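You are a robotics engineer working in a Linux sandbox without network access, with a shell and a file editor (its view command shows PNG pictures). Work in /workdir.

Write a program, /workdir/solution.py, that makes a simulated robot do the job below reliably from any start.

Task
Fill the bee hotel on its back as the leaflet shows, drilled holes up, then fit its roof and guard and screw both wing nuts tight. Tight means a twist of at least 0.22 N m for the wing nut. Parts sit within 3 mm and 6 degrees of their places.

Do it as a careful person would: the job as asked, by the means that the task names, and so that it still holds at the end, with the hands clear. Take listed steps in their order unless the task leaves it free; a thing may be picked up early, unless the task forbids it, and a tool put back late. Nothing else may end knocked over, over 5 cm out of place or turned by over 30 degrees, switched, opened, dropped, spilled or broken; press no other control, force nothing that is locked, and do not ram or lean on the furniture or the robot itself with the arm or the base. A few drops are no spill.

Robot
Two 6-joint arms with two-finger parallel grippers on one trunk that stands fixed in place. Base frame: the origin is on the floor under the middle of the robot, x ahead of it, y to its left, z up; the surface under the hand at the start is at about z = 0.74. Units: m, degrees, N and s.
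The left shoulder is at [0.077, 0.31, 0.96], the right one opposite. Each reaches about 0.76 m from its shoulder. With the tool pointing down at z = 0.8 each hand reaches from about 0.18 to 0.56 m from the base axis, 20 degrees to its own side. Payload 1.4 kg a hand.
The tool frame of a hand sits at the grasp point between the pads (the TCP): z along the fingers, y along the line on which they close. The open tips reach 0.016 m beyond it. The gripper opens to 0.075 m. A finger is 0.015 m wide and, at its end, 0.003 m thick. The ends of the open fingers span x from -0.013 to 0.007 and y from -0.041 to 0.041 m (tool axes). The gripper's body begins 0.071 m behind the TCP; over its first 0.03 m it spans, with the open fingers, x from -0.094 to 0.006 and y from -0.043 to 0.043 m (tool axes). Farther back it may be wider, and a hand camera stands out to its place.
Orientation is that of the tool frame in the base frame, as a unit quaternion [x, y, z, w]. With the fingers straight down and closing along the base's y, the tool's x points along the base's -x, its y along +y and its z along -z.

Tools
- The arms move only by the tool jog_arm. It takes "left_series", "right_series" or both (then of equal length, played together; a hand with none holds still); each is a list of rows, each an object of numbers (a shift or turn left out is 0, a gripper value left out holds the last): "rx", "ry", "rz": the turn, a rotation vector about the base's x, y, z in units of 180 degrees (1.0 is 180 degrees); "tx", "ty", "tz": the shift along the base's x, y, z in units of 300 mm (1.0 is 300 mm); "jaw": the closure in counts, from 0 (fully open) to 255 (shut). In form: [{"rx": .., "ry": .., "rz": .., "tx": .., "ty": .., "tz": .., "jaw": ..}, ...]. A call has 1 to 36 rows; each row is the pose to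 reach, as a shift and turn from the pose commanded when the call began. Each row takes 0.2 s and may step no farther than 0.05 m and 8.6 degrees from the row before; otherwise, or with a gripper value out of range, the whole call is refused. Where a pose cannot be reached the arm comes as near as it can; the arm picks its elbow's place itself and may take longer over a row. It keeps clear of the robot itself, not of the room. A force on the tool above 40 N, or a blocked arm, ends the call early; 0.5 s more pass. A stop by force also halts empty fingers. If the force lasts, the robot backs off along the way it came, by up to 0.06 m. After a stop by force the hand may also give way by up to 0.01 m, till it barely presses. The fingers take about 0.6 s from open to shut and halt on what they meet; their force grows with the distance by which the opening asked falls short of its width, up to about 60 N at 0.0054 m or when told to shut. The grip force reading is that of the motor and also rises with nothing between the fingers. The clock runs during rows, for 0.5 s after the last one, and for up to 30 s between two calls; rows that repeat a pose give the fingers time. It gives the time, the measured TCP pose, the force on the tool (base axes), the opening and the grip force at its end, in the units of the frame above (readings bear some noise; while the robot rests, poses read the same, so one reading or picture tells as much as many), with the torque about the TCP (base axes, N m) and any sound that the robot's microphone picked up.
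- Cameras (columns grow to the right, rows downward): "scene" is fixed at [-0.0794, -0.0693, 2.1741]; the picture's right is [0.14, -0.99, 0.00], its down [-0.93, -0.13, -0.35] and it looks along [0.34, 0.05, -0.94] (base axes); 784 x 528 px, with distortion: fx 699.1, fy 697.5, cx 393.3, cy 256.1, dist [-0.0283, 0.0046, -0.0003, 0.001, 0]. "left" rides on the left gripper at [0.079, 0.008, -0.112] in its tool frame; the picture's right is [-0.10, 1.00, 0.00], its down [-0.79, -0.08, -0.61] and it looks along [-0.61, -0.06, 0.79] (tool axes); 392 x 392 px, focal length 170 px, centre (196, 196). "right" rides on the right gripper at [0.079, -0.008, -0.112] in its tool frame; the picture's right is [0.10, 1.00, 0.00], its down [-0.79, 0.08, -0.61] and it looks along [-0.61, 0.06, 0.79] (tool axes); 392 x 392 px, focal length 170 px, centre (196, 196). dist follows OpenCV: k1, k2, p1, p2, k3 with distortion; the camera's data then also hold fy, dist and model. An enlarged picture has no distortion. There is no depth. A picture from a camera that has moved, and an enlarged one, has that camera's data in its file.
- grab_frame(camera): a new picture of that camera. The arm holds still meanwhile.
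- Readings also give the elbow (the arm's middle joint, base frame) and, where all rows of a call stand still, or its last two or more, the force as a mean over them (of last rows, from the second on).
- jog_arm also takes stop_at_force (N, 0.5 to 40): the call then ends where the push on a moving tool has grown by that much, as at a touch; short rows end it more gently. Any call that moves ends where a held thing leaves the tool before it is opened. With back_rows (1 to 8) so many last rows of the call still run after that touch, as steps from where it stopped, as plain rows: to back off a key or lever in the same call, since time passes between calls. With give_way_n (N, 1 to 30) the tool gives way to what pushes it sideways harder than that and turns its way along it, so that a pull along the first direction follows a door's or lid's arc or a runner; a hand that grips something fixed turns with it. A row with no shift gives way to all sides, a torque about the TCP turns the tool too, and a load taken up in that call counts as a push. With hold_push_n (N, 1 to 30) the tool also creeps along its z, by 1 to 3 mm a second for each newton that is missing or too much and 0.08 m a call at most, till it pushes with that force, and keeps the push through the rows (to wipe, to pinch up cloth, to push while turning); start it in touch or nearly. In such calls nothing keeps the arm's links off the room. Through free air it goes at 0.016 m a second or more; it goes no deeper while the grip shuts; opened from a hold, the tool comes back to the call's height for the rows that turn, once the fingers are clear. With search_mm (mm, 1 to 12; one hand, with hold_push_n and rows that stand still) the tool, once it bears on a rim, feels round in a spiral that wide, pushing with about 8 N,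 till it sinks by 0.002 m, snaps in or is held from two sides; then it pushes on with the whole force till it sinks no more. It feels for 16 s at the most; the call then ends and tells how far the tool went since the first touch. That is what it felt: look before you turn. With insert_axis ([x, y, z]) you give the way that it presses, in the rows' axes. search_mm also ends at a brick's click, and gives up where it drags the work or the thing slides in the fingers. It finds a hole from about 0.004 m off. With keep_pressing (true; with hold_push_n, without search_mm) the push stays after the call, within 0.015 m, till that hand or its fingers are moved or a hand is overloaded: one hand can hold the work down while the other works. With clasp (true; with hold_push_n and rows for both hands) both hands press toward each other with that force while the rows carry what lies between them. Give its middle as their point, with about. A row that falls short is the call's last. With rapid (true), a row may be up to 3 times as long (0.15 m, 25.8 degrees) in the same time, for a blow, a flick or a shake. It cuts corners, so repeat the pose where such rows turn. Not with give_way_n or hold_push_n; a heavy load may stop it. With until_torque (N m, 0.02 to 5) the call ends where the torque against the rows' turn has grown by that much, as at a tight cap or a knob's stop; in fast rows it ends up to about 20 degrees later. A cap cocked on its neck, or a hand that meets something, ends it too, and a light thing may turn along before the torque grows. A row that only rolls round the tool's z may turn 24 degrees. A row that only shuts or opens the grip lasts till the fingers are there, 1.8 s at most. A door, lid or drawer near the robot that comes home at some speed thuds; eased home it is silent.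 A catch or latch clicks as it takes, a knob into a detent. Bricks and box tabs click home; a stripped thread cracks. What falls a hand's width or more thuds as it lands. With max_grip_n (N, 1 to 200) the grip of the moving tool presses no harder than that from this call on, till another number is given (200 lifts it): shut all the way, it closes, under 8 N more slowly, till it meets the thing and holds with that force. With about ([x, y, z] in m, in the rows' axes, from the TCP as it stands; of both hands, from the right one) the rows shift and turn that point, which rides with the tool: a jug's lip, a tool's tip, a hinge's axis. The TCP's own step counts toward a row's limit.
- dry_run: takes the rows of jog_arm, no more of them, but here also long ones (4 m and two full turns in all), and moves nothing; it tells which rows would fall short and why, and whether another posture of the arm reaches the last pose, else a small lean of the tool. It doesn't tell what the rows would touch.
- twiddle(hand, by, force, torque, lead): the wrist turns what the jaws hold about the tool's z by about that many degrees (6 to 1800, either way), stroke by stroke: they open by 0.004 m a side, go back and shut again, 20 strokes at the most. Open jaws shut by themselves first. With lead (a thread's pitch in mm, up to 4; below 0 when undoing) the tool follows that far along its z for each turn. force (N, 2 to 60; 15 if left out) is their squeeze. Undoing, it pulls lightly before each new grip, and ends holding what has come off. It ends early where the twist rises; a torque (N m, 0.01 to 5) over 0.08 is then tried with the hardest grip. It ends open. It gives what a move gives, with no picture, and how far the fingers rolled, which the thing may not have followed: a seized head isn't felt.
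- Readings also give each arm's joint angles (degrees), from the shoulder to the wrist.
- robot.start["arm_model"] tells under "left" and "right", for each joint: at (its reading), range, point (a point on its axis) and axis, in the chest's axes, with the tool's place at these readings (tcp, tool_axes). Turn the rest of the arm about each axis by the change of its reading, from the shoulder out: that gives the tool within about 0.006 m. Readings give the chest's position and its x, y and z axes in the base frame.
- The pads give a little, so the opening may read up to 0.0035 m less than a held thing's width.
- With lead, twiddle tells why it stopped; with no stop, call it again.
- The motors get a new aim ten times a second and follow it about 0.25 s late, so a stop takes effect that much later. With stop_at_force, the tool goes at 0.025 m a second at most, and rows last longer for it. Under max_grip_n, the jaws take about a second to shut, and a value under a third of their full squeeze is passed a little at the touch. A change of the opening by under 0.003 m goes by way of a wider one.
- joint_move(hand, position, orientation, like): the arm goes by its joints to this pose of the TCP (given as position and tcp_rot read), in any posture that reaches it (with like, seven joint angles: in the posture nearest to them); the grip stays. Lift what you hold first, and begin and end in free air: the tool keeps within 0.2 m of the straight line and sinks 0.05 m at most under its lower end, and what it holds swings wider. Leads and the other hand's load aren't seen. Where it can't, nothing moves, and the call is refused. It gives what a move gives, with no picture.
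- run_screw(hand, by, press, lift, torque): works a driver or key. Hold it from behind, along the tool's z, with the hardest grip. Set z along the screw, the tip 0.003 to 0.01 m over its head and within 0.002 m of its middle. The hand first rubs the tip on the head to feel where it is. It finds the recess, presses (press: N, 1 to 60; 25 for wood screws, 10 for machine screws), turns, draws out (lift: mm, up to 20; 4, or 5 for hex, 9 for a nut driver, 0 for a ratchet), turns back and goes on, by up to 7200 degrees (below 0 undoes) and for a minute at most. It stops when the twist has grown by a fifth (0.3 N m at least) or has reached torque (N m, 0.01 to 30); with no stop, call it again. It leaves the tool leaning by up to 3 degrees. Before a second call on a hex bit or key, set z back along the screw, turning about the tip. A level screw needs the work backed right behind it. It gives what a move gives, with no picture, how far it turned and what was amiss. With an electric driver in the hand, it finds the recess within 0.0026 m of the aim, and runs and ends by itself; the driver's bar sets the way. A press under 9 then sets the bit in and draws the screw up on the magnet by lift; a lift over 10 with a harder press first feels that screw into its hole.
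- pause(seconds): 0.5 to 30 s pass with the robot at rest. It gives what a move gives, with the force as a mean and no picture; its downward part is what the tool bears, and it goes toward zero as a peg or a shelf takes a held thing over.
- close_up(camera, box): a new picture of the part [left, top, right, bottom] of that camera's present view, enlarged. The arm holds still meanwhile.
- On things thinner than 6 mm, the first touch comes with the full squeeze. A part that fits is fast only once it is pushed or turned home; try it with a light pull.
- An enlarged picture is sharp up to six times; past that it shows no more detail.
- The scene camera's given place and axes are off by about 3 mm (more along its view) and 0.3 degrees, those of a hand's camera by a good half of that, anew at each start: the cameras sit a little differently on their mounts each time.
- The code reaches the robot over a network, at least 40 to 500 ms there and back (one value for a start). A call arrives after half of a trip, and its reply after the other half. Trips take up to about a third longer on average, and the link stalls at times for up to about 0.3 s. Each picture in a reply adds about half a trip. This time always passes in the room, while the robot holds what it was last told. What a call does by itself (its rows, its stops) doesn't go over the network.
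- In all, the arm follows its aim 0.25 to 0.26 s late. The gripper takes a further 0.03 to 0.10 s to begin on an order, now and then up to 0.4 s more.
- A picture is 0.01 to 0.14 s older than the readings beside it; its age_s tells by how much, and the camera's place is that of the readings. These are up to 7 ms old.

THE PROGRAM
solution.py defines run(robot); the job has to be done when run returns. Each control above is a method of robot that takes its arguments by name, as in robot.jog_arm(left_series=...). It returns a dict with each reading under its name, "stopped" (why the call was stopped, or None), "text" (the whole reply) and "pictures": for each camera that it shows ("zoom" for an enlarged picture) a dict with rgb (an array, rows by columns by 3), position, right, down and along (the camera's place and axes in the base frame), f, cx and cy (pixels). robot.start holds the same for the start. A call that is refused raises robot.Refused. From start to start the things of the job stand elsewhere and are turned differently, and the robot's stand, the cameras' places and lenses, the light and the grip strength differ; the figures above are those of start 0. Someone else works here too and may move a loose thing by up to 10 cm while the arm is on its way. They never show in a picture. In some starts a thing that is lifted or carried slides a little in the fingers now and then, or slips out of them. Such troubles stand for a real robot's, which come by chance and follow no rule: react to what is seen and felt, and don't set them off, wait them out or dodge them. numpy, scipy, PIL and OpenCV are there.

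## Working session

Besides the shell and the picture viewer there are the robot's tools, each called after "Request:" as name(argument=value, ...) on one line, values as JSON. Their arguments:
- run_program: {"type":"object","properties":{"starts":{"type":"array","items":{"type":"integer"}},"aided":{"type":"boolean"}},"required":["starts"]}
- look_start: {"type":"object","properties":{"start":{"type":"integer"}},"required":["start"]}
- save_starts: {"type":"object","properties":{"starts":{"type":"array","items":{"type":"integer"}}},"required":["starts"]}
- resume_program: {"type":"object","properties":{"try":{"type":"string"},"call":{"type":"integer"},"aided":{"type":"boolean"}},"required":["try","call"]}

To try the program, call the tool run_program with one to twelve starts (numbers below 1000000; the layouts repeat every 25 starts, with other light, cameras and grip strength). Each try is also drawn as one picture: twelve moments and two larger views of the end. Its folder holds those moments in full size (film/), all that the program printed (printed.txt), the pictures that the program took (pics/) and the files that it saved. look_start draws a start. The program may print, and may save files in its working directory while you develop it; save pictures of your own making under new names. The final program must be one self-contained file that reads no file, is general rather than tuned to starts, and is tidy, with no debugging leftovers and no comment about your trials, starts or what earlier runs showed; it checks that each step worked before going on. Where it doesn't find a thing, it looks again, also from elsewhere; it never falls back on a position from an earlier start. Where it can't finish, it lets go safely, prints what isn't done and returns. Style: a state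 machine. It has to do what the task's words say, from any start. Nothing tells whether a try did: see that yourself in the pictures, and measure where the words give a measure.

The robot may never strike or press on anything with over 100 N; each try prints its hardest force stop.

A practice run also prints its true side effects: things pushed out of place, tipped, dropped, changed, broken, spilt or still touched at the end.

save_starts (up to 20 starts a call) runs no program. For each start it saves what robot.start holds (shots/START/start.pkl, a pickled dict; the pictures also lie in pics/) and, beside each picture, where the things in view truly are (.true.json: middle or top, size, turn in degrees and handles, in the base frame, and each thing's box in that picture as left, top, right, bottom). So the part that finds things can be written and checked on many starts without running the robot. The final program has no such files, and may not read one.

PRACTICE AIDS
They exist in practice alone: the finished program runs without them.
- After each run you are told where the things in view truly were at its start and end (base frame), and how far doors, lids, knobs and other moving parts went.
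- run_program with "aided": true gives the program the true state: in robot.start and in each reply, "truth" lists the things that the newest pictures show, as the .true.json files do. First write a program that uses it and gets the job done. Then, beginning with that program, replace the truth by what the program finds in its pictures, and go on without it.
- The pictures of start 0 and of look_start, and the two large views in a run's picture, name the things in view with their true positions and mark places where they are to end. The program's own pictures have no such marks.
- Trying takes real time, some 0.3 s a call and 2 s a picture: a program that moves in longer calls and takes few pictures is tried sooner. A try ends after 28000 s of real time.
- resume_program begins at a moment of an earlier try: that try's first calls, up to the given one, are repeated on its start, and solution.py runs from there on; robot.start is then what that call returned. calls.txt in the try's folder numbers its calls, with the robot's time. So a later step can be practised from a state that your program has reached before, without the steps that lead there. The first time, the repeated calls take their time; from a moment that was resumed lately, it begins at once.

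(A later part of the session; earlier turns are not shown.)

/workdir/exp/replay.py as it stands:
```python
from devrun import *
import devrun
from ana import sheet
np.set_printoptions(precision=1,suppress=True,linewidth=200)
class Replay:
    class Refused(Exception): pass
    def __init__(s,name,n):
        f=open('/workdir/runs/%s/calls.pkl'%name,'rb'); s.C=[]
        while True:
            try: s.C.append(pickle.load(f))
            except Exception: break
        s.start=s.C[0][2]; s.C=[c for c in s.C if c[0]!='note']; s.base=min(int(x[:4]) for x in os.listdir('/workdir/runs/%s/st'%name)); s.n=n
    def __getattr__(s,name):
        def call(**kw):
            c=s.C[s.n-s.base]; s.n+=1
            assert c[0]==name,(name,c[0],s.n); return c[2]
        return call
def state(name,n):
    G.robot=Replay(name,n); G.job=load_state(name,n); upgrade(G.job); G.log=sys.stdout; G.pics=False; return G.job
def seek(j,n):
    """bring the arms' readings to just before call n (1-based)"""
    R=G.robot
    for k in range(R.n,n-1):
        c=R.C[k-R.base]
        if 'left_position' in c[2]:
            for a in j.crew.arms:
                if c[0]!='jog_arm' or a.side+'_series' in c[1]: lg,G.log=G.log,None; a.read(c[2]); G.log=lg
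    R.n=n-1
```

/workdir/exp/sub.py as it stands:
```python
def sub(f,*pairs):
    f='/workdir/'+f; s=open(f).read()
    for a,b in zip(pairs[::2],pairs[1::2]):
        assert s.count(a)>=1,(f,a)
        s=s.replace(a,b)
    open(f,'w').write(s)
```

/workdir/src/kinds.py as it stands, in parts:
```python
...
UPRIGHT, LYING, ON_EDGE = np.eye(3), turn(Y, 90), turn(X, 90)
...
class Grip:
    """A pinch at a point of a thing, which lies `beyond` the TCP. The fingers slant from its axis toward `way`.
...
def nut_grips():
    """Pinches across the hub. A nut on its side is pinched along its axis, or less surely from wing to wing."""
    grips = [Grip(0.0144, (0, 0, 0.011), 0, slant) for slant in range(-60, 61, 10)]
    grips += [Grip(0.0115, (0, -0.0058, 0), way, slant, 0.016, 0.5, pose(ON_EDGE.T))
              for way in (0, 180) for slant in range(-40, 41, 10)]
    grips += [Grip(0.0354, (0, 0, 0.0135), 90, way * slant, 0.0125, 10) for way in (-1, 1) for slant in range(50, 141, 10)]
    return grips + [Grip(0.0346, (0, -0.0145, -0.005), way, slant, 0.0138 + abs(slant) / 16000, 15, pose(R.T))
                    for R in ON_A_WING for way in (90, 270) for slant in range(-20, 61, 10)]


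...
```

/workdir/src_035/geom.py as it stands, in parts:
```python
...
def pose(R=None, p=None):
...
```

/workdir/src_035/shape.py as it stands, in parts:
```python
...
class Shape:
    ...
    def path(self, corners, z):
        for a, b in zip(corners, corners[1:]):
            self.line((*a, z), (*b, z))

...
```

```bash
cd /workdir && cat src/planner.py
```

```text
from world import *

HOVER, LOOK_HEIGHT = 0.04, 0.011
SPARE_GAPS, RELEASE_GAP = (0.022, 0.011), 0.009
REGRIP_COST, MISFIT_COST = 9.0, 2.0
SMALL = 0.035
MEETING, PASSING_GAP, BACKED_OFF = vec(0.37, 0, 0.96), 0.035, pose(p=-0.045 * Z)
COMPARTMENTS = [(a * 0.055, b * 0.045, 0) for a in (-1, 1) for b in (-1, 1)]
FEET = CASE.shape.spheres[CASE.shape.spheres[:, 2] < 0.02] + (0, 0, 0.001, 0)
CASE_RIM = some(CASE.shape.points[CASE.shape.points[:, 2] == RIM], 80)
EAVES = placed(ROOF_PLACE.T, ROOF.shape.spheres[ROOF.shape.spheres[:, 2] < 0.02])


class Goals:
    """Poses at which a thing may be let go, with what each costs and the things that lie in its way."""

    def __init__(self, poses, costs, place=None, blockers=None):
        self.poses, self.costs, self.place = np.array(poses).reshape(-1, 4, 4), np.array(costs, float), place
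        self.blockers = blockers or [[]] * len(self.costs)

    def best(self, count, bias):
        chosen = cheapest(self.costs + bias, count)
        return Goals(self.poses[chosen], self.costs[chosen], self.place, [self.blockers[k] for k in chosen])


class Transfer:
    """One pick and one release. `frame` is the thing's own frame turned by a symmetry, `hand` the tool's pose in it."""

    def __init__(self, arm, thing, grip, frame, hand, gap, release):
        self.arm, self.thing, self.grip, self.frame, self.hand, self.gap = arm, thing, grip, frame, hand, gap
        self.release, self.cost, self.blockers = release, release.cost, list(release.blockers)

    @property
    def T(self):
        return self.thing.T @ self.frame @ self.hand


class Release:
    """Where a held thing is to be let go: in its place, or on the table when that is None."""

    def __init__(self, cost=np.inf, T=None, place=None, gap=None, blockers=()):
        self.cost, self.T, self.place, self.gap, self.blockers = cost, T, place, gap, blockers


def way_out(hands):
    """The direction in which open fingers leave a thing: upward, along their pads."""
    closing = hands[..., :3, 1]
    up = Z - closing * closing[..., 2:]
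    return up / np.linalg.norm(up, axis=-1, keepdims=True).clip(1e-6)


def lean_of(hands):
    return np.degrees(np.arccos(np.clip(-hands[..., 2, 2], -1, 1)))


def stretch(q):
    """The cost of a nearly straight elbow, with which the hand is least sure."""
    return excess(-np.nan_to_num(q[..., 2]), -WELL_BENT, 5)


def strain(arm, hands, lift, easy_lean, most_lean):
    """What each tool pose costs the arm, which also has to reach it lifted; infinite where it can't."""
    cost, lean = np.full(hands.shape[:-2], np.inf), lean_of(hands)
    keep = lean < most_lean
    q = arm.joints(hands[keep])
    margin = np.minimum(joint_margin(q), joint_margin(arm.joints(shifted(hands[keep], lift * Z))))
    effort = excess(-margin, -14, 7) + stretch(q) + (q[:, 5] / 150) ** 2 + (lean[keep] / easy_lean) ** 2
    cost[keep] = np.where(margin > 2.5, effort, np.inf)
    return cost


def blindness(arm, hand):
    """What it costs that the roof, held with the tool at `hand` in its frame, hides the case from the camera."""
    roof = Body(ROOF.shape, shifted(ROOF_PLACE.T, (ROOF_PLACE.entry + LOOK_HEIGHT) * Z))
    hidden = roof.hides((roof.T @ hand @ arm.camera)[:3, 3], CASE_RIM, 0.006)
    return excess(hidden.mean(), 0.45, 0.04)


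def cheapest(costs, count):
    order = np.argsort(costs, axis=None)[:count]
    return order[np.isfinite(costs.ravel()[order])]


class Planner:
    """Chooses the arm, the grip and the goal for the next move of a thing."""

    def __init__(self, world, arms):
        self.world, self.arms, self.failures = world, arms, []
        self.settled = self.covered = None

    def shun(self, hand):
        """Make poses like this one, at which a step has failed, dearer."""
        self.failures.append(hand)

    def shunned(self, hands):
        cost = np.zeros(hands.shape[:-2])
        for failed in self.failures:
            near = np.linalg.norm(hands[..., :3, 3] - failed[:3, 3], axis=-1) < 0.025
            cost += 2.0 * near * ((hands[..., :3, :3] * failed[:3, :3]).sum((-1, -2)) > 2.85)
        return cost

    def vacancy(self, place, *but):
        """What the room costs a part in its place, and the loose things that would first have to go."""
        seat = shifted(self.world.one(CASE).T @ place.T, 0.003 * Z)
        others = [other for other in self.world.without(*but, *self.world.hotel()) if other.kind is not TRUNK]
        cost, blockers = self.world.crowding(seat[None], place.kind.shape.spheres, others, roomy=0.004)
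        return cost[0], [other for other in blockers[0] if other.kind not in FIXED]

    def insertions(self, thing, place):
        seat, (cost, blockers) = self.world.one(CASE).T @ place.T, self.vacancy(place, thing)
        poses = [shifted(seat, height * Z) @ same for height in place.releases for same in place.turns]
        heights = np.array(place.releases)
        costs = np.repeat(cost + 60 * heights + excess(heights, place.catches[-1] - 0.0035, 0.002), len(place.turns))
        return Goals(poses, costs, place, [blockers] * len(poses))

    def rests(self, arm, thing):
        """Ways to set a thing down: upright, or if need be lying with its top toward the arm."""
        kind, poses, costs = thing.kind, [], []
        tilts = (0, -17, 17, -29, 29, -34, 34) if kind is NUT else (0,)
        standing = [(turn(X, tilt), range(0, 360, 15), REGRIP_COST + (tilt / 15) ** 2) for tilt in tilts]
        lying = [(R @ same, None, 2.5 * REGRIP_COST) for R, _, _ in kind.postures[1:] for same in (UPRIGHT, turn(Z, 180))]
        for postures in (standing, lying):
            radius = max((np.linalg.norm(((kind.shape.corners - kind.shape.middle) @ R.T)[:, :2], axis=1).max()
                          for R, _, _ in postures), default=0)
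            for spot, spot_cost in self.world.spots(arm, thing, min(radius, SMALL), 6 if radius < SMALL else 40) if postures else ():
                for R, yaws, cost in postures:
                    facing = heading(ARM_BASE[arm.side] - spot) - heading(R[:, 2])
                    for yaw in yaws or facing + np.arange(-45, 46, 15):
                        poses.append(kind.resting(turn(Z, yaw) @ R, *spot))
                        costs.append(cost + spot_cost)
        goals = Goals(poses, costs)
        if poses and kind.shape.radius > 1.5 * SMALL:
            others = self.world.without(thing)
            room = gaps(shifted(goals.poses, 0.003 * Z), kind.shape.spheres, others + self.world.reserved)
            room[:, :len(others)] += FAR_OFF * np.array([other.kind in GROUND for other in others]) * (room[:, :len(others)] > 0)
            goals.costs += np.where(room.min(1) > 0.006, REGRIP_COST + excess(-room.min(1), -0.02, 0.008), np.inf)
        return goals

    def pick_costs(self, arm, thing):
        """The tool poses for each grip, symmetry and skew, and what each costs before looking at the room."""
        kind = thing.kind
        hands = thing.T @ kind.symmetries[:, None] @ np.array([grip.skewed for grip in kind.grips])[:, None]
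        costs = strain(arm, hands, 0.03, 35, 60 if kind in DIVIDERS else 80) + self.shunned(hands)
        costs += (SKEWS / 9) ** 2 + (SKEWS != 0)
        return hands, costs + np.array([grip.cost for grip in kind.grips])[:, None, None]

    def roof_costs(self, poses):
        """For each pose of the case, the strain of bringing the roof there; it is too large to be set down on the way."""
        best = np.full(len(poses), 30.0 * len(self.world.loose(ROOF)))
        for roof in self.world.loose(ROOF):
            for arm in self.arms:
                picks = self.pick_costs(arm, roof)[1].min((1, 2)) + [blindness(arm, grip.T) for grip in ROOF.grips]
                usable = cheapest(picks, 60)
                hands = poses[:, None] @ ROOF_PLACE.T @ np.array([grip.T for grip in ROOF.grips])[usable]
                costs = picks[usable] + strain(arm, hands, ROOF_PLACE.entry + LOOK_HEIGHT + 0.015, 15, 30)
                best = np.minimum(best, costs.min(1, initial=np.inf))
        return best

    def overhang(self, poses, spheres):
        """How far the spheres reach over the table's front edge at each pose."""
        return TABLE_FRONT - carried(inv(self.world.one(BENCH).T) @ poses, spheres[:, :3])[..., 0].min(-1)

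    def footing(self, poses, outline):
        """What the room costs the case at each pose, and the small things that would first have to go.

        The outline has to keep clear of the large things."""
        others = self.world.without(*self.world.hotel())
        large = [other for other in others if other.kind in (*GROUND, LEAFLET, ROOF, GUARD)]
        small = [other for other in others if other not in large and other.kind not in FIXED]
        costs, blockers = [], []
        for part in np.array_split(poses, len(poses) // 100 + 1) if len(poses) else ():
            firm, soft = gaps(part, outline, large).min(1), gaps(part, FEET, small, 0.05)
            costs += list(np.where(firm > 0.004, excess(-firm, -0.02, 0.009), np.inf)
                          + np.where(soft < 0.015, 6.0, excess(-soft, -0.05, 0.025)).sum(1))
            blockers += [[small[k] for k in np.flatnonzero(row)] for row in soft < 0.015]
        return np.array(costs), blockers

    def site_goals(self, poses):
        """How well the case would stand at the poses for the rest of the job."""
        def farthest(side, points):
            return np.linalg.norm(carried(poses, points)[..., :2] - ARM_BASE[side][:2], axis=-1).max(-1)

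        cost = excess(farthest("left", COMPARTMENTS), 0.46, 0.04) + excess(farthest("right", COMPARTMENTS), 0.48, 0.06)
        cost += excess(farthest("right", [(0, 0.125, 0)]), 0.47, 0.04)
        for stud in (vec(STUD_X, 0, 0), vec(-STUD_X, 0, 0)):
            cost += excess(np.minimum(*(farthest(side, [stud]) for side in ARM_BASE)), 0.43, 0.015)
        cost += excess(self.overhang(poses, FEET), -0.025, 0.012) + excess(self.overhang(poses, EAVES), -0.005, 0.02)
        room, blockers = self.footing(poses, np.vstack([FEET, EAVES]))
        roof = np.concatenate([self.roof_costs(part) for part in np.array_split(poses, len(poses) // 100 + 1)])
        return Goals(poses, cost + room + roof, None, blockers)

    def sites(self):
        """The best poses for the case in the lane between the tray and the parts board."""
        case, bench = self.world.one(CASE), self.world.one(BENCH)
        lane = [(x, y, 0) for x in np.arange(-0.11, 0.03, 0.015) for y in np.arange(-0.345, -0.23, 0.015)]
        turns = np.array([turn(Z, heading(bench.T[:, 0]) + yaw) for yaw in range(0, 360, 30)])
        poses = np.array([pose(R, (*point[:2], TABLE)) for R in turns for point in apply(bench.T, lane)])
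        return self.site_goals(poses).best(60, 1 - poses[:, :3, 0] @ case.T[:3, 0])

    def refuges(self):
        """Free poses near the case that keep it off the balls in `covered`, where something has to be got at."""
        case, steps = self.world.one(CASE), np.arange(-0.16, 0.161, 0.016)
        poses = np.array([pose(turn(Z, heading(case.T[:, 0]) + yaw), (*(case.T[:2, 3] + (x, y)), TABLE))
                          for x in steps for y in steps for yaw in (0, -30, 30, -60, 60)])
        beyond = np.abs((self.covered[:, :3] - poses[:, None, :3, 3]) @ poses[:, :3, :3]) - CASE.shape.half
        poses = poses[(beyond.max(2) > self.covered[:, 3]).all(1) & (self.overhang(poses, FEET) < -0.01)]
        room, blockers = self.footing(poses, FEET)
        return Goals(poses, room, None, blockers).best(60, 30 * np.linalg.norm(poses[:, :3, 3] - case.T[:3, 3], axis=1))

    def better_sites(self):
        """The sites to which the case should be moved; None if it may stay, which holds until it is found elsewhere.

        A tilted case has something under its raised side."""
        case = self.world.one(CASE)
        if case.tilted:
            sole = placed(case.T, FEET * (1, 1, 0, 0))
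            self.covered = sole[sole[:, 2] > TABLE + 0.6 * (sole[:, 2].max() - TABLE)] + (0, 0, 0, 0.01)
        if self.covered is not None:
            return self.refuges()
        if self.settled is None or norm(difference(case.T, self.settled) * np.repeat([1, 0.1], 3)) > 0.02:
            sites, bother = self.sites(), 4 if self.world.hotel() == [case] else 15
            if sites.costs.min(initial=np.inf) + bother < self.site_goals(case.T[None]).costs[0]:
                return sites
            self.settled = case.T
        return None

    def goal_strain(self, arm, goals, hand):
        """The cost of each goal for a thing held with the tool at `hand` in its frame, before looking at the room."""
        hands = goals.poses @ hand
        costs = goals.costs + self.shunned(hands)
        if arm.load is not None:
            costs += (3 - (hands[:, :3, :3] * arm.T[:3, :3]).sum((1, 2))) / 8
            costs += 0 if goals.place is None else MISFIT_COST * arm.load.misfits
        if goals.place is None:
            return costs + strain(arm, hands, HOVER, 35, 70)
        if goals.place is ROOF_PLACE:
            costs += blindness(arm, hand)
        return costs + strain(arm, hands, goals.place.entry + LOOK_HEIGHT, 15, 33)

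    def release(self, arm, thing, hand, width, options):
        """The best of the goals for a thing held with the tool at `hand` in its frame."""
        best = Release()
        others = self.world.without(*self.world.hotel()) if thing.kind is CASE else self.world.without(thing)
        for goals in options:
            costs = self.goal_strain(arm, goals, hand)
            chosen = cheapest(costs, 100)
            if len(chosen) and costs[chosen[0]] < best.cost:
                gap = min(width + (RELEASE_GAP if goals.place or thing.kind is NUT else SPARE_GAPS[0]), FULL_GAP)
                crowding, blockers = self.world.crowding(goals.poses[chosen] @ hand, arm.spheres(gap), others,
                                                         roomy=0.005 if goals.place else ROOMY)
                if arm.load is not None:
                    crowding[[bool(goals.blockers[k] + row) for k, row in zip(chosen, blockers)]] = np.inf
                k = np.argmin(costs[chosen] + crowding)
                if costs[chosen[k]] + crowding[k] < best.cost:
                    best = Release(costs[chosen[k]] + crowding[k], goals.poses[chosen[k]], goals.place, gap,
                                   goals.blockers[chosen[k]] + blockers[k])
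        return best

    def transfer(self, arm, thing, options, limit):
        """The cheapest pick and release by this arm, if there is one under the limit."""
        kind, best = thing.kind, None
        hands, picks = self.pick_costs(arm, thing)
        bounds = picks.min((1, 2))
        for k in np.flatnonzero(bounds < limit):
            bounds[k] += min(self.goal_strain(arm, goals, kind.grips[k].T).min(initial=np.inf) for goals in options)
        for k in np.argsort(bounds):
            if bounds[k] >= limit:
                break
            grip, chosen = kind.grips[k], cheapest(picks[k], 60)
            release = self.release(arm, thing, grip.T, grip.width, options)
            for gap in sorted({min(grip.width + spare, FULL_GAP) for spare in SPARE_GAPS}, reverse=True):
                if release.cost + picks[k].min() >= limit:
                    break
                crowding, blockers = self.world.crowding(hands[k].reshape(-1, 4, 4)[chosen], arm.spheres(gap), self.world.without(), thing)
                costs = picks[k].ravel()[chosen] + crowding + release.cost
                j = np.argmin(costs)
                if costs[j] < limit:
                    same, skew = divmod(chosen[j], len(SKEWS))
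                    best = Transfer(arm, thing, grip, kind.symmetries[same], grip.skewed[skew], gap, release)
                    best.cost = limit = costs[j]
                    best.blockers += blockers[j]
        return best

    def meeting(self, giver, taker):
        """How one arm passes its load to the other: the load's pose in the air, the new grip and that hand's pose on it."""
        def effort(arm, hands):
            return strain(arm, hands, 0.03, 50, 85) + excess(-MIRROR[arm.side] * hands[..., 1, 2], -0.5, 0.2)

        kind, hold = giver.load.thing.kind, inv(giver.load.T)
        grips = [(grip, same @ grip.T) for grip in kind.grips if grip.width < giver.load.width for same in kind.symmetries]
        hands = np.array([hand for _, hand in grips])
        poses = np.array([pose(turn(Z, yaw) @ turn(X, tilt) @ turn(Y, pitch), MEETING) for yaw in range(0, 360, 15)
                          for tilt in (-60, -45, -30, 30, 45, 60) for pitch in (-25, 0, 25)])
        room = gaps(hands, taker.spheres(PASSING_GAP), [Body(WRIST.shape, hold), Body(giver.body.shape, hold)], 0.04).min(1)
        costs = effort(giver, poses @ hold)[:, None] + effort(taker, poses[:, None] @ hands) + excess(-room, -0.04, 0.01)
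        costs += self.shunned(poses[:, None] @ hands) + [grip.cost for grip, _ in grips]
        for k in cheapest(costs, 40):
            T, (grip, hand) = poses[k // len(grips)], grips[k % len(grips)]
            start = taker.joints(T @ hand @ BACKED_OFF)
            if self.world.route(taker, start, PASSING_GAP, [Thing(WRIST, T @ hold), Thing(kind, T)]) is not None:
                self.shun(T @ hand)
                return T, grip, hand
        raise Setback(f"the {kind.name} can't be passed to the other hand")

    def options(self, arm, thing, place, sites):
        """The goals for a thing: its place, if that is due, and spots on the table; for the case, its sites."""
        if thing.kind is CASE:
            return [sites]
        return ([self.insertions(thing, place)] if place else []) + [self.rests(arm, thing)]

    def best(self, things, place=None, sites=None):
        """The cheapest transfer of any of the things, by either arm."""
        best = None
        pairs = [(norm((thing.middle - ARM_BASE[arm.side])[:2]), thing, arm) for thing in things for arm in self.arms]
        pairs = sorted((entry for entry in pairs if entry[0] < 0.79), key=lambda entry: abs(entry[0] - 0.35))
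        for direct in (True, False) if place else (False,):
            for _, thing, arm in pairs:
                limit = best.cost if best else 200.0
                if direct or limit > REGRIP_COST + 2:
                    options = [self.insertions(thing, place)] if direct else self.options(arm, thing, None, sites)
                    best = self.transfer(arm, thing, options, limit) or best
        return best
```

```bash
cd /workdir && cat exp/t90.py exp/t92.py
```

```text
from t85 import *
for name,n in (('035_start204',193),('035_start204',170),('035_start204',209),('035_start229',290),('035_start210',176),('035_start210',193),('035_start207',149),('035_start215',200),('035_start215',220)):
    j=state(name,n); print('==',name,n); j.state=State.INSPECT; j.planner.failures=[]
    for t in j.world.loose(NUT): print('  nut',where(t)); show_plan(j,[t])
from replay import *
import re,glob
for f in sorted(glob.glob('/workdir/runs/03*/log.txt')):
    for l in open(f):
        if "robot's body" in l and '!' in l:
            name=f.split('/')[-2]; n=int(l.split()[1]); side=l.split()[2]
            try: R=Replay(name,n)
            except Exception as e: print(name,e); continue
            r=R.C[n-1-R.base][2]; q=np.array(r[side+'_joint angles'])[[0,1,3,4,5,6]]; T,P,A=chain(side,q)
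            tr=Body(TRUNK.shape,np.eye(4)); sp=placed(T,hand_spheres(40,-MIRROR[side])); d=tr.distance(sp[:,:3])-sp[:,3]
            print(name,n,side,q,'tcp',T[:3,3]*1000,'lean %.0f'%lean_of(T),'gap %.0f at'%(d.min()*1000),sp[d.argmin()]*1000,'P3',P[3]*1000,'P4',P[4]*1000,tr.distance(P[2:])*1000)
```

```bash
cd /workdir && python - <<'E'
import sys; sys.path[:0]=['exp']
from sub import sub
sub('src/kinds.py', "grips += [Grip(0.0115, (0, -0.0058, 0), way, slant, 0.016, 0.5, pose(ON_EDGE.T))", "grips += [Grip(0.0115, (0, -0.0058, 0), way, slant, 0.018, 0.5, pose(ON_EDGE.T))")
E
cd exp && time python t90.py 2>&1 | tail -40; python t92.py
```

```text
      hover q [ 33.6  70.6  44.4  30.9  59.6 -39. ] [-4.9 -0.7 40.8]
== 035_start204 209
  nut wing nut (0.454 -0.428 0.746) yaw 28 tilt 122
    plan r wing nut (0.454 -0.428 0.746) yaw 28 tilt 122 r0.41 lean 38 skew 7 gap 22 -> spot (0.32 -0.56) yaw -45 tilt 29 lean 65 cost 26.8 0.1s
      q [-30.3  51.2  85.3  45.3  50.7 -51.8] low 3.8 grip 20 cost 0.5 rel q [-19.   48.1 119.5  -5.8 152.8  -1.2]
      hover q [-31.1  50.4  79.8  52.1  50.8 -52.9] [  5.7 -10.8  26.5]
  nut wing nut (0.517 -0.099 0.745) yaw -92 tilt 90
    plan r wing nut (0.517 -0.099 0.745) yaw -92 tilt 90 r0.50 lean 1 skew 0 gap 34 -> spot (0.36 -0.56) yaw 135 tilt 29 lean 63 cost 20.6 0.4s
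      q [ 27.7  68.6  46.4  62.3  87.5 -59.1] low 9.2 grip 28 cost 0.5 rel q [-64.6  53.9 102.2  16.3  26.   -3.6]
      hover q [ 27.7  67.4  44.9  65.   87.5 -59.1] [-0.   0.  17.1]
== 035_start229 290
  nut wing nut (0.545 -0.102 0.750) yaw 89 tilt 46
    plan l wing nut (0.545 -0.102 0.750) yaw 89 tilt 46 r0.63 lean 47 skew 14 gap 36 -> place lean 0 cost 9.2 0.0s
      q [ 33.3  76.3  43.1  27.2  60.  -40.3] low 2.6 grip 6 cost 0.0 rel q [ 53.3  48.7  67.3  69.4  90.  -80.3]
      hover q [ 33.7  70.3  45.8  30.4  60.2 -40. ] [-5.4 -0.7 40.9]
== 035_start210 176
  nut wing nut (0.285 -0.346 0.743) yaw -79 tilt 122
    plan r wing nut (0.285 -0.346 0.743) yaw -79 tilt 122 r0.23 lean 25 skew 7 gap 34 -> spot (0.36 -0.56) yaw -15 tilt 29 lean 61 cost 22.5 0.2s
      q [-31.5  14.2 158.2  -9.4  72.7  51.6] low 3.2 grip 17 cost 0.5 rel q [-16.8  57.   96.8  24.6 150.3  -2.2]
      hover q [-34.    3.6 158.6   1.5  71.8  49.1] [-12.3  -2.5  27.1]
== 035_start210 193
  nut wing nut (0.370 -0.520 0.746) yaw -100 tilt 90
    plan r wing nut (0.370 -0.520 0.746) yaw -100 tilt 90 r0.38 lean 8 skew 0 gap 34 -> spot (0.32 -0.60) yaw -30 tilt 29 lean 61 cost 19.9 0.2s
      q [-43.1  49.3  87.5  49.9  82.3  58.7] low 8.5 grip 18 cost 0.5 rel q [-23.9  54.3 102.8  14.7 150.4  -4. ]
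      hover q [-43.1  47.2  86.9  52.7  82.3  58.7] [-0.   0.  17.8]
== 035_start207 149
  nut wing nut (0.238 -0.396 0.745) yaw -89 tilt 122
    plan r wing nut (0.238 -0.396 0.745) yaw -89 tilt 122 r0.20 lean 11 skew 21 gap 34 -> spot (0.36 -0.47) yaw 0 tilt 34 lean 56 cost 25.3 0.3s
      q [-45.4   8.1 155.1   6.   83.   45.5] low 7.7 grip 17 cost 0.5 rel q [ -3.6  42.  122.5   5.7 146.7  -6.1]
      hover q [-46.3   1.1 154.   14.1  82.9  44.5] [-4.3 -0.1 22.6]
== 035_start215 200
  nut wing nut (0.450 -0.577 0.746) yaw 10 tilt 122
    plan r wing nut (0.450 -0.577 0.746) yaw 10 tilt 122 r0.48 lean 23 skew 21 gap 34 -> spot (0.46 -0.34) yaw 0 tilt 29 lean 63 cost 27.4 0.1s
      q [-36.4  66.4  51.8  63.9  70.1 -42.5] low 6.4 grip 19 cost 0.5 rel q [ 16.7  57.8  92.9  24.6 154.   -2.6]
      hover q [-36.8  65.9  47.2  69.1  70.  -42.9] [ 0.8 -4.5 23.9]
== 035_start215 220
  nut wing nut (0.451 -0.579 0.747) yaw 10 tilt 90
    plan r wing nut (0.451 -0.579 0.747) yaw 10 tilt 90 r0.48 lean 11 skew 0 gap 34 -> spot (0.47 -0.34) yaw -15 tilt 34 lean 61 cost 22.3 0.1s
      q [-31.5  64.2  55.6  60.2  84.1 -40.8] low 8.5 grip 20 cost 0.5 rel q [ 15.8  58.   88.8  32.6 152.5   9.7]
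      hover q [-31.5  62.7  54.2  62.9  84.1 -40.8] [-0.   0.  17.8]
031_start23 371 right [ 59.5  20.3 121.4  39.3  95.3 -61.5] tcp [251.3 -81.4 816.9] lean 5 gap 3 at [177.5 -24.9 884.5  20. ] P3 [ 217.6  -32.4 1052.5] P4 [216.9 -33.6 978.5] [182.6 162.5  88.5  64.4]
032_start101 353 left [-18.9 -15.3 143.1  38.6  93.1  -3.7] tcp [240.1 374.2 868.4] lean 14 gap 1 at [130.8 344.  969.2  19. ] P3 [ 231.   358.5 1111.9] P4 [ 247.4  364.2 1040. ] [189.6 115.3 132.6 115.7]
032_start107 383 right [ 66.9  33.9  98.9  43.5  90.5 -51.7] tcp [240.6  31.8 815.4] lean 4 gap -3 at [171.7  82.4 892.1  20. ] P3 [ 212.1   56.7 1056.7] P4 [214.   61.1 982.8] [154.1 166.7  92.8  60.2]
032_start108 554 left [ 71.7   0.8 130.5  78.9 144.9  45.5] tcp [210.5 220.8 954.1] lean 60 gap -4 at [  69.2  221.5 1009.3   19. ] P3 [ 137.7   65.2 1107.3] P4 [ 126.   100.5 1043.4] [199.  181.7 144.8 135.9]
036_start212 315 right [-62.   37.  145.  -24.9  29.4  24.7] tcp [ 312.2 -446.5  779.7] lean 63 gap 4 at [ 178.1 -393.9  827.1   19. ] P3 [ 168.1 -503.3  923.9] P4 [ 181.6 -528.8  855.7] [145.8  68.3  93.8  85.3]
036_start232 126 right [-45.6  -7.1 149.9  26.2  83.   44.5] tcp [ 234.4 -405.4  826.1] lean 13 gap 12 at [ 186.6 -410.1  893.6   20. ] P3 [ 188.2 -431.  1063.1] P4 [ 198.1 -441.   990.5] [197.  116.4 100.5  66.1]
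real	0m6.099s
user	0m3.233s
sys	0m0.590s
```

```bash
cd /workdir && cat src/job.py
```

```text
from handle import *
import enum

MOST_SETBACKS, MOST_SURVEYS, MOST_MOVES = 12, 4, 16
CENTRED = 0.0028


class State(enum.Enum):
    START = enum.auto()
    CALIBRATE = enum.auto()
    SURVEY = enum.auto()
    CHOOSE = enum.auto()
    INSPECT = enum.auto()
    PICK = enum.auto()
    CARRY = enum.auto()
    HAND_OVER = enum.auto()
    VERIFY = enum.auto()
    SCREW = enum.auto()
    SEARCH = enum.auto()
    RECOVER = enum.auto()
    FINISH = enum.auto()
    END = enum.auto()


class Job:
    """The state machine. Each state is a method of its name that does one step and gives the next state."""

    def __init__(self, robot):
        self.robot, self.world = robot, World()
        self.crew = Crew(robot, self.world)
        self.scout = Scout(self.crew)
        self.handler = Handler(self.crew, self.scout)
        self.planner = Planner(self.world, self.crew.arms)
        self.places, self.tries = list(PLACES), collections.Counter()
        self.state, self.resume = State.START, None
        self.thing = self.transfer = self.release = self.sites = self.lost = None

    def run(self):
        while self.state is not State.END:
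            try:
                self.state = getattr(self, self.state.name.lower())()
            except (Setback, self.robot.Refused) as trouble:
                self.state = self.setback(trouble)

    def spent(self, what, most):
        """Count one more try of this sort for the part that is due; True once there were too many."""
        self.tries[what] += 1
        return self.tries[what] > most

    def setback(self, trouble):
        print(f"{self.state.name.lower()}: {trouble}")
        if self.state is State.FINISH:
            return State.END
        if self.state is not State.RECOVER:
            self.resume = self.state
        arm = self.crew.active
        if isinstance(trouble, Slip):
            body, arm.load, place = arm.held()[0], None, self.places[0]
            if self.thing.kind is place.kind and norm(self.world.offset(body, place)[:2]) < 0.01:
                self.world.fit(self.thing, place.T)
            else:
                self.lose(body)
        elif self.state is State.PICK:
            self.planner.shun(self.transfer.T)
        elif self.state is State.CARRY and self.release is not None:
            self.planner.shun(self.release.T @ inv(arm.load.T) if arm.load else arm.T)
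        return State.FINISH if self.spent("setbacks", MOST_SETBACKS) else State.RECOVER

    def lose(self, body):
        """The thing in work is not where it was taken to be; `body` is where it was last."""
        self.lost = Body(body.shape, shifted(body.T, (TABLE + 0.02 - body.middle[2]) * Z))
        if self.thing.kind is CASE:
            self.world.put(self.thing, levelled(body.T, TABLE))
        else:
            self.world.forget(self.thing)
        return State.SEARCH

    def wanted(self):
        return collections.Counter(place.kind for place in self.places)

    def fitted(self):
        """The state that follows when the part that is due is in its place."""
        return State.SCREW if self.thing.kind is NUT else State.VERIFY

    def advance(self):
        self.thing = None
        self.places.pop(0)
        self.tries.clear()
        return State.CHOOSE if self.places else State.FINISH

    def start(self):
        for arm in self.crew.arms:
            try:
                arm.jump(arm.station(*PARK))
            except self.robot.Refused:
                self.crew.go(arm, arm.station(*PARK))
        return State.CALIBRATE

    def calibrate(self):
        self.scout.calibrate()
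        return State.SURVEY

    def survey(self):
        if self.spent("surveys", MOST_SURVEYS):
            return State.FINISH
        self.planner.covered = None
        self.scout.survey(self.wanted())
        return State.CHOOSE

    def search(self):
        if self.thing.kind is CASE:
            self.scout.search_hotel(self.crew.nearest(self.lost.middle))
        else:
            self.scout.search(self.lost, self.wanted())
        self.lost = None
        return State.SURVEY if self.world.missing(self.wanted())[self.thing.kind] else State.CHOOSE

    def plan(self, things):
        """The next transfer toward the part that is due: of the case, of that part, or of something in the way."""
        case, self.sites = self.world.one(CASE), self.planner.better_sites()
        transfer = self.sites and self.planner.best([case], sites=self.sites)
        self.world.reserve(transfer.release.T if transfer else case.T)
        if transfer is None:
            self.sites, place = None, self.places[0]
            things = things or self.planner.vacancy(place)[1][:1] or self.world.loose(place.kind)
            transfer = self.planner.best(things, place if all(thing.kind is place.kind for thing in things) else None)
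        for _ in range(3):
            if transfer is not None and transfer.blockers:
                transfer = self.planner.best(transfer.blockers[:1])
        return transfer if transfer is not None and not transfer.blockers else None

    def choose(self):
        if self.spent("moves", MOST_MOVES):
            return State.FINISH
        world, place = self.world, self.places[0]
        self.thing = world.occupant(place)
        if self.thing is not None:
            world.fit(self.thing, place.T)
            return self.fitted()
        large = [kind for kind in (ROOF, GUARD) if world.missing(self.wanted())[kind]]
        self.transfer = None if large else self.plan(None)
        if self.transfer is None:
            case = world.one(CASE)
            beside = [(*thing.middle, 0.05) for thing in world.loose(place.kind)
                      if 0.08 < norm(case.local(thing.middle)[:2]) < 0.16]
            if beside and self.tries["surveys"] and not self.spent("refuges", 1):
                self.planner.covered = np.array(beside)
                return State.CHOOSE
            return State.SURVEY
        self.thing = self.transfer.thing
        return State.INSPECT

    def inspect(self):
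        if self.thing.kind is CASE:
            self.scout.search_hotel(self.transfer.arm)
        elif not self.scout.inspect(self.transfer.arm, self.thing):
            return self.lose(self.thing)
        self.transfer = self.plan([self.thing] if self.thing.kind is self.places[0].kind else None)
        return State.PICK if self.transfer is not None and self.transfer.thing is self.thing else State.CHOOSE

    def pick(self):
        if not self.handler.approach(self.transfer):
            self.planner.shun(self.transfer.T)
            return State.CHOOSE
        self.handler.grasp(self.transfer)
        return State.CARRY

    def carry(self):
        arm, self.release = self.crew.active, None
        if self.spent("carries", 2 * MOST_MOVES):
            return State.FINISH
        if self.thing.kind in DIVIDERS and arm.load.width == LENGTH:
            return State.HAND_OVER
        due = self.thing.kind is self.places[0].kind and self.sites is None
        options = self.planner.options(arm, self.thing, self.places[0] if due else None, self.sites)
        release = self.planner.release(arm, self.thing, inv(arm.load.T), arm.load.width, options)
        if release.T is None:
            raise Setback(f"there is no place for the {self.thing.kind.name}")
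        self.release = release
        if release.place is not None:
            return self.fitted() if self.handler.insert(arm, release) else State.CARRY
        if not self.handler.set_down(arm, release):
            return State.CARRY
        return State.SURVEY if self.thing.kind is CASE and self.planner.covered is not None else State.CHOOSE

    def hand_over(self):
        """A divider that was picked up flat is stood up by passing it to the other hand."""
        self.handler.hand_over(*self.planner.meeting(self.crew.active, self.crew.idle()))
        return State.CARRY

    def verify(self):
        """See that the part is right down in its place. A nut has been felt to be tight, which counts for more."""
        part = self.thing
        seen = self.scout.check_seat(self.crew.active, part, SEATED)
        if seen is None:
            return self.advance() if part.kind is NUT else self.lose(part)
        if seen.middle[2] - part.middle[2] <= SEATED:
            offset = self.world.offset(seen, self.places[0])[:2]
            if part.kind is LOG and norm(offset) > CENTRED and not self.spent("centrings", 3):
                self.handler.centre(part, offset)
                return State.VERIFY
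            return self.advance()
        print(f"The {part.kind.name} does not seem right down.")
        if part.kind is NUT:
            return self.advance() if self.spent("tightenings", 1) else State.SCREW
        part.T, part.seat = seen.T, None
        return State.CHOOSE

    def screw(self):
        return State.VERIFY if self.handler.screw(self.thing) else self.lose(self.thing)

    def recover(self):
        """Free the hand and draw it up, then take up the work again."""
        arm = self.crew.active
        if arm is not None:
            if arm.load is None:
                arm.open(min(arm.gap + RELEASE_GAP, FULL_GAP))
            else:
                arm.shut(arm.load.thing.kind.squeeze)
            up = rise(arm, arm.q, arm.outline(), UNSEEN_TOP + 0.02)
            arm.play(arm.timed([arm.command(q) for q in up], 0.25))
            if arm.load is not None:
                return State.CARRY
        if self.lost is not None:
            return State.SEARCH
        if self.thing is not None and self.thing.seat is not None:
            return self.fitted()
        return self.resume if self.resume in (State.START, State.CALIBRATE, State.SURVEY) else State.CHOOSE

    def finish(self):
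        """Report what is left to do, put down what is still in the hand, and clear the table of the arms."""
        left = ", ".join(f"{count} x {kind.name}" for kind, count in self.wanted().items())
        print(f"Not done: {left}." if left else "The bee hotel is filled, and its roof, guard and nuts are on.")
        arm = self.crew.active
        if arm is not None and arm.load is not None:
            thing = arm.load.thing
            options = self.planner.options(arm, thing, None, self.sites)
            release = self.planner.release(arm, thing, inv(arm.load.T), arm.load.width, options)
            if release.T is None or not self.handler.set_down(arm, release):
                arm.glide(arm.T, shifted(arm.T, (TABLE - arm.held()[0].bottom) * Z), 0.03)
                self.handler.let_go(arm, min(arm.gap + RELEASE_GAP, FULL_GAP), HOVER)
        elif arm is not None:
            arm.open(min(arm.gap + RELEASE_GAP, FULL_GAP))
        self.crew.park()
        return State.END


def run(robot):
    Job(robot).run()
```

```bash
cd /workdir && cat src/handle.py
```

```text
from scout import *

SHAKE_ROOM, GRAZE, STEP, PAST, PRESS = 0.012, 0.0025, 0.022, 0.004, 0.007
SEARCH_BEARING, SEARCHES = 1.3, ((0.005, 1, 11), (0.007, 8, 1), (0.0075, 1, 11), (0.01, 1, -11))
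NESTLE_WAY = ((-5, -1, 3), (-5, -3, 0), (11, -7, -1), (9, -6, -11))
LIGHT_GRIP, LOG_GAP, DIAGONAL = 5, 0.061, 37
NUT_GRIP, NUT_GAP, NUT_HOVER = 0.019, 0.046, 0.038
PITCH, THREAD, ON_STUD = 0.001, 0.006, 0.012
SEAT_TWIST, FINAL_TWIST, TIGHT = 0.15, 0.7, 0.42


class Handler:
    """The moves by which things are picked up, fitted, set down and screwed."""

    def __init__(self, crew, scout):
        self.crew, self.world, self.scout = crew, crew.world, scout

    def hover(self, arm, T, thing, gap):
        """A pose above the grip at T from which the open fingers can slide onto the thing."""
        spheres = arm.spheres(gap)
        lift = thing.top + SHAKE_ROOM - lowest(T, spheres[spheres[:, 2] > 0])
        ways = [(share, (1 - share) * way_out(T) - share * T[:3, 2]) for share in (0, 0.4, 0.8)]
        options = [(share + 60 * abs(more), shifted(T, way / way[2] * (lift + more)))
                   for share, way in ways for more in (0, 0.01, 0.02, -0.008)]
        poses = np.array([hand for _, hand in options])
        costs = self.world.crowding(poses, spheres, self.world.without(), thing)[0] + [cost for cost, _ in options]
        costs += np.where(joint_margin(arm.joints(poses)) > 1.5, 0.3 * stretch(arm.joints(poses)), np.inf)
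        if not np.isfinite(costs).any():
            raise Setback(f"the {thing.kind.name} can't be approached")
        return poses[np.argmin(costs)]

    def approach(self, transfer):
        """Bring the open fingers around the thing; False if it is no longer there."""
        arm, thing = transfer.arm, transfer.thing
        for _ in range(3):
            planned = transfer.T
            above = self.hover(arm, planned, thing, transfer.gap)
            if norm(difference(above, arm.T)) > 0.05 or arm is not self.crew.active or abs(arm.gap - transfer.gap) > 0.002:
                self.crew.go(arm, arm.joints(above), gap=transfer.gap)
            arm.settle(above, 0.003)
            if not self.scout.glance(arm, thing):
                return False
            if norm((transfer.T - planned)[:3, 3]) < 0.004:
                break
        grazing = lowest(transfer.T, arm.spheres()) < thing.bottom + GRAZE
        arm.glide(transfer.T @ inv(planned) @ above, shifted(transfer.T, -GRAZE * grazing * Z), 0.045)
        return True

    def grasp(self, transfer):
        """Shut the fingers and lift the thing clear of its pegs. A skewed pinch is light until the thing is free to turn."""
        arm, thing, grip = transfer.arm, transfer.thing, transfer.grip
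        skewed = not np.allclose(transfer.hand, grip.T)
        arm.shut(LIGHT_GRIP + 6 * thing.kind.weight if skewed else thing.kind.squeeze)
        if not -0.0045 < arm.gap - grip.width < (0.016 if skewed else 0.003):
            raise Setback(f"the fingers missed the {thing.kind.name}")
        miss = difference(inv(arm.T) @ thing.T @ transfer.frame, inv(transfer.hand))
        spin = turn(Y, math.degrees(miss[4]))
        point = apply(inv(arm.T) @ thing.T @ transfer.frame, transfer.hand[:3, 3]) * (1, 0, 1)
        self.world.take(thing)
        arm.take(Load(thing, pose(spin, point) @ inv(grip.T), grip.width))
        arm.glide(arm.T, shifted(arm.T, 0.028 * Z), 0.03 if skewed else 0.05, rest=False)
        if skewed:
            arm.shut(thing.kind.squeeze)

    def let_go(self, arm, gap, lift, seat=None):
        """Hand the weight over, open without springing aside, and draw the fingers off."""
        thing, arm.load.weight = arm.load.thing, 0.0
        arm.push(0)
        if seat is None:
            self.world.put(thing, arm.held()[0].T)
        else:
            self.world.fit(thing, seat)
        self.withdraw(arm, gap, lift)

    @staticmethod
    def withdraw(arm, gap, lift=NUT_HOVER):
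        arm.open(gap)
        arm.glide(arm.T, shifted(arm.T, lift * way_out(arm.T)), 0.05, rest=False)

    @staticmethod
    def nestle(arm, T, side):
        """Tip the roof so that one corner of its tongue leads, and slide that corner into its groove."""
        roof = T @ arm.load.T
        tipped = turned(T, turn(roof[:3, 1], 4 * side), apply(roof, TONGUE_FOOT * Z))
        back, down, home, deep = (shifted(tipped, roof[:3, :3] @ vec(side * x, y, z) / 1000) for x, y, z in NESTLE_WAY)
        arm.glide(T, back, 0.015, rest=False)
        legs = ((back, down, 3), (down, home, 16), (home, deep, 8))
        arm.play(arm.led([back] + [between(A, B, (k + 1) / rows) for A, B, rows in legs for k in range(rows)], 1.0))

    def lower(self, arm, place, line, top, goal):
        """Lower the load along a line of tool poses, feeling for the way in where it catches; False if it stays stuck."""
        def height():
            return goal + (arm.T - line(goal))[2, 3]

        level, searches, stuck = top, 0, top
        bottom = goal - PAST * (len(place.releases) == 1)
        while level > goal + 0.0005:
            mark = max([bottom, level - STEP] + [catch - PRESS for catch in place.catches if catch - PRESS < level - 0.001])
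            arm.glide(line(min(level, height())), line(mark), 0.025, rest=False)
            if any(mark < catch and 0.002 < catch - height() < 0.0065 for catch in place.catches):
                arm.glide(line(mark), line(mark - PAST), 0.025, rest=False)
                mark -= PAST
            caught = any(mark < catch and -0.003 < catch - height() < 0.005 for catch in place.catches)
            searches *= height() > stuck - 0.0045
            if not caught and height() < max(mark + PRESS, goal + 0.003):
                level = mark
            elif searches and height() < min(goal + 0.012, place.catches[-1] - 0.005):
                break
            elif searches < len(SEARCHES):
                level = stuck = height()
                if place.kind is ROOF and level < place.catches[-1] + 0.003 and searches < 2:
                    self.nestle(arm, line(level), (1, -1)[searches])
                else:
                    arm.wiggle(line(level), SEARCH_BEARING, *SEARCHES[searches])
                searches += 1
            else:
                arm.push(0)
                arm.glide(arm.T, line(top), 0.03, rest=False)
                return False
        return True

    def insert(self, arm, release):
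        """Steer the load over its place by sight and lower it; False if it or the case has moved and a new plan is due."""
        place, load, case = release.place, arm.load, self.world.one(CASE)
        top = place.entry + LOOK_HEIGHT
        goal = apply(inv(case.T) @ release.T, load.thing.shape.middle)[2] - apply(place.T, load.thing.shape.middle)[2]
        seat = shifted(inv(case.T) @ release.T, -goal * Z)

        def line(height):
            return case.T @ shifted(seat, height * Z) @ inv(load.T)

        planned = line(top)
        high = max(height for height in top + vec(0, 0.01, 0.02) if height == top or joint_margin(arm.joints(line(height))) > 2)
        self.crew.go(arm, arm.joints(line(high)), STILL)
        foot = load.thing.shape.corners[load.thing.shape.corners[:, 2] < 0.005]
        for attempt in range(3):
            if not self.scout.see_hotel(arm):
                load.misfits += 2
                self.scout.search_hotel(arm)
                return False
            if not attempt or self.scout.see_load(arm):
                self.scout.see_load(arm, self.scout.side_views(arm))
            change = difference(line(top), planned)
            if norm(change[:3]) > 0.015 or norm(change[3:]) > 0.07:
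                return False
            error = np.linalg.norm((apply(arm.T @ load.T, foot) - apply(case.T @ seat, foot))[:, :2], axis=1).max()
            if attempt and error < 0.8 * place.play or attempt == 2:
                break
            arm.settle(line(top), 0.01, 1)
        if not self.lower(arm, place, line, top, goal):
            load.misfits += 1
            raise Setback(f"the {place.kind.name} did not go in")
        self.let_go(arm, release.gap, min(0.045, top - goal + 0.02), seat)
        return True

    def set_down(self, arm, release):
        """Set the load down on the table; False if it has moved in the fingers and a new plan is due."""
        load, planned = arm.load, release.T @ inv(arm.load.T)
        self.crew.go(arm, arm.joints(shifted(planned, (HOVER - 0.005) * Z)))
        arm.settle(shifted(planned, (HOVER - 0.01) * Z), 0.004)
        self.scout.see_load(arm)
        goal = release.T @ inv(load.T)
        if norm(difference(goal, planned)[3:]) > 0.12 or joint_margin(arm.joints(goal)) < 1:
            return False
        arm.glide(shifted(goal, (HOVER - 0.01) * Z), shifted(goal, -PAST * Z), 0.025)
        self.let_go(arm, release.gap, HOVER - 0.005)
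        self.world.move(load.thing, shifted(release.T, (load.thing.T - release.T)[:3, 3] * (1, 1, 0)))
        return True

    def hand_over(self, T, grip, hand):
        """Hold the load in the air at T, and have the other arm take it with the tool at `hand` in its frame."""
        crew, giver, taker = self.crew, self.crew.active, self.crew.idle()
        thing = giver.load.thing
        crew.go(giver, giver.joints(T @ inv(giver.load.T)), STILL)
        goal = giver.held()[0].T @ hand
        taker.open(PASSING_GAP)
        crew.summon(taker.joints(goal @ BACKED_OFF))
        taker.settle(goal @ BACKED_OFF, 0.003)
        taker.glide(goal @ BACKED_OFF, goal, 0.03)
        taker.shut(thing.kind.squeeze)
        taken = abs(taker.gap - grip.width) < 0.003
        if taken:
            taker.take(Load(thing, inv(hand), grip.width))
            crew.active, crew.helper = taker, giver
        crew.helper.open(FULL_GAP)
        crew.helper.glide(crew.helper.T, crew.helper.T @ BACKED_OFF, 0.04, rest=False)
        crew.dismiss()
        if not taken:
            raise Setback(f"the other hand missed the {thing.kind.name}")

    def centre(self, log, offset):
        """Pinch the log across the diagonal of its compartment along which it lies off; that draws it to the middle."""
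        case, top = self.world.one(CASE), log.seat[:3, 3] + (LENGTH + 0.004) * Z
        way = 90 + math.copysign(DIAGONAL, offset[0] * offset[1])
        grips = np.array([pose(tool_axes(way + back, slant), top) for back in (0, 180) for slant in (-10, 0, 10)])
        costs = np.array([strain(arm, case.T @ grips, HOVER, 15, 33) for arm in self.crew.arms])
        which, k = np.unravel_index(np.argmin(costs), costs.shape)
        arm, grip, above = self.crew.arms[which], grips[k], shifted(grips[k], 0.03 * Z)
        self.crew.go(arm, arm.joints(case.T @ above), gap=LOG_GAP)
        for _ in range(2):
            arm.settle(case.T @ above, 0.002)
            if not self.scout.see_hotel(arm):
                raise Setback("the case has been moved")
        arm.glide(case.T @ above, case.T @ grip, 0.015, rest=False)
        arm.shut(LIGHT_GRIP)
        arm.push(0)
        self.withdraw(arm, 0.055)

    def tighten(self, arm):
        """Press the hotel down and twist with the wrist; True once the nut holds against it, False if it turns on."""
        clockwise = MIRROR[arm.side]
        arm.shut(60)
        arm.push(8)
        for count in range(25):
            arm.push(15, FINAL_TWIST)
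            twist = clockwise * (arm.aim - arm.sag - arm.q)[5] * STIFFNESS[5]
            if twist > TIGHT or clockwise * arm.q[5] > 100 or count > 5 and twist < SEAT_TWIST:
                break
        arm.push(8)
        arm.push(0)
        return twist > TIGHT

    def screw(self, nut):
        """Run a nut down its stud by half turns, then tighten it; False if it isn't on the stud."""
        arm = min(self.crew.arms, key=lambda arm: norm((nut.middle - ARM_BASE[arm.side])[:2]))

        def hand(roll, height):
            return pose(tool_axes(heading(nut.middle - ARM_BASE[arm.side]), 0, -roll), nut.T[:3, 3] + (NUT_GRIP + height) * Z)

        def rolled(start, end, height, step):
            return arm.led([hand(roll, height) for roll in np.linspace(start, end, math.ceil(abs(end - start) / step) + 1)])

        self.crew.go(arm, arm.joints(hand(0, NUT_HOVER)), STILL // 2, NUT_GAP)
        seen = self.scout.check_seat(arm, nut, ON_STUD)
        if seen is None:
            return False
        height = float(np.clip((seen.T - nut.T)[2, 3], 0, ON_STUD))
        roll = wrap(heading(nut.middle - ARM_BASE[arm.side]) - heading(seen.T[:, 0]) + 12, 180) - 12
        if norm(difference(hand(0, NUT_HOVER), arm.T)) > 0.05:
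            self.crew.go(arm, arm.joints(hand(roll, NUT_HOVER)))
        arm.settle(hand(roll, NUT_HOVER), 0.002)
        if not self.scout.see_hotel(arm):
            raise Setback("the case has been moved")
        arm.glide(hand(roll, NUT_HOVER), hand(roll, height), 0.04)
        height = min(height, THREAD)
        for _ in range(22):
            arm.shut(NUT.squeeze)
            if abs(arm.gap - 0.0135) > 0.003:
                self.withdraw(arm, NUT_GAP)
                return False
            end = 90
            if not arm.play(rolled(roll, end, height - 0.003, 7.5), until_torque=SEAT_TWIST):
                if self.tighten(arm):
                    self.withdraw(arm, 0.03)
                    return True
                end = wrap(heading(nut.middle - ARM_BASE[arm.side]) - heading(-arm.T[:, 0]))
            height, roll = max(height - PITCH * (end - roll) / 360, 0), end - 180 if end > 75 else end
            arm.open(NUT_GAP)
            if roll != end:
                arm.play(rolled(end, roll, height + 0.001, 20), rapid=True)
                arm.play([arm.aim] * 2)
        raise Setback("the wing nut does not get tight")
```

```bash
cd /workdir && cat exp/t85.py; cat exp/replay.py | head -60; ls runs | tail -50 | tr '\n' ' '
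```

```text
from t74 import *
def show_plan(j,things=None):
    j.state=State.INSPECT; t=j.plan(things)
    if t is not None:
        a=t.arm; print('      q',a.joints(t.T),'low %.1f'%(1000*(lowest(t.T,a.spheres(t.gap))-t.thing.bottom)),'grip',t.thing.kind.grips.index(t.grip),'cost %.1f'%t.grip.cost,'rel q',a.joints(t.release.T@t.grip.T))
        try: h=j.handler.hover(a,t.T,t.thing,t.gap); print('      hover q',a.joints(h),(h-t.T)[:3,3]*1000)
        except Setback as e: print('      hover',e)
    return t
if __name__=='__main__':
    j=state('034_start136',435); print('cane'); show_plan(j)
    j=state('034_start128',min(int(l.split()[1]) for l in open('/workdir/runs/034_start128/log.txt') if l.startswith('CHOOSE') and '#15' in l)); print('roof'); show_plan(j)
    print(np.array([blindness(j.crew.arms[1],g.T) for g in ROOF.grips]).reshape(-1,9))
    j=state('034_start129',762); print('nuts 129')
    for n in j.world.loose(NUT): j.world.forget(n)
    def at(R,mid): return pose(R,vec(*mid)-R@NUT.shape.middle)
    for R,mid in ((turn(Z,86)@turn(Y,46),(0.5435,-0.1015,0.7508)),(turn(Z,0)@ON_A_WING[0],(0.4448,-0.4237,0.7455))):
        n=Thing(NUT,at(R,mid)); j.world.things.append(n); print(desc(n)); show_plan(j,[n])
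    j=state('034_start160',916); print('nuts 160',j.world.in_hand,j.crew.active.load)
    for n in j.world.loose(NUT): j.world.forget(n)
    for R,mid in ((turn(Z,-169+90)@ON_BOTH_WINGS,(0.2849,-0.3457,0.7442)),(turn(Z,169+90)@ON_A_WING[1],(0.4072,-0.4795,0.7454))):
        n=Thing(NUT,at(R,mid)); j.world.things.append(n); print(desc(n)); show_plan(j,[n])
from devrun import *
import devrun
from ana import sheet
np.set_printoptions(precision=1,suppress=True,linewidth=200)
class Replay:
    class Refused(Exception): pass
    def __init__(s,name,n):
        f=open('/workdir/runs/%s/calls.pkl'%name,'rb'); s.C=[]
        while True:
            try: s.C.append(pickle.load(f))
            except Exception: break
        s.start=s.C[0][2]; s.C=[c for c in s.C if c[0]!='note']; s.base=min(int(x[:4]) for x in os.listdir('/workdir/runs/%s/st'%name)); s.n=n
    def __getattr__(s,name):
        def call(**kw):
            c=s.C[s.n-s.base]; s.n+=1
            assert c[0]==name,(name,c[0],s.n); return c[2]
        return call
def state(name,n):
    G.robot=Replay(name,n); G.job=load_state(name,n); upgrade(G.job); G.log=sys.stdout; G.pics=False; return G.job
def seek(j,n):
    """bring the arms' readings to just before call n (1-based)"""
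    R=G.robot
    for k in range(R.n,n-1):
        c=R.C[k-R.base]
        if 'left_position' in c[2]:
            for a in j.crew.arms:
                if c[0]!='jog_arm' or a.side+'_series' in c[1]: lg,G.log=G.log,None; a.read(c[2]); G.log=lg
    R.n=n-1
031_start23 032_start100 032_start101 032_start102 032_start103 032_start104 032_start105 032_start107 032_start108 032_start38 032_start40 032_start42 032_start45 033_start130 033_start131 033_start134 033_start135 033_start67 033_start70 034_start125 034_start128 034_start129 034_start133 034_start136 034_start155 034_start156 034_start159 034_start160 034_start63 034_start65 034_start95 035_start203 035_start204 035_start205 035_start206 035_start207 035_start208 035_start209 035_start210 035_start211 035_start215 035_start229 035_start236 036_start212 036_start213 036_start232 036_start235 036_start240 036_start254 037_start212 
```

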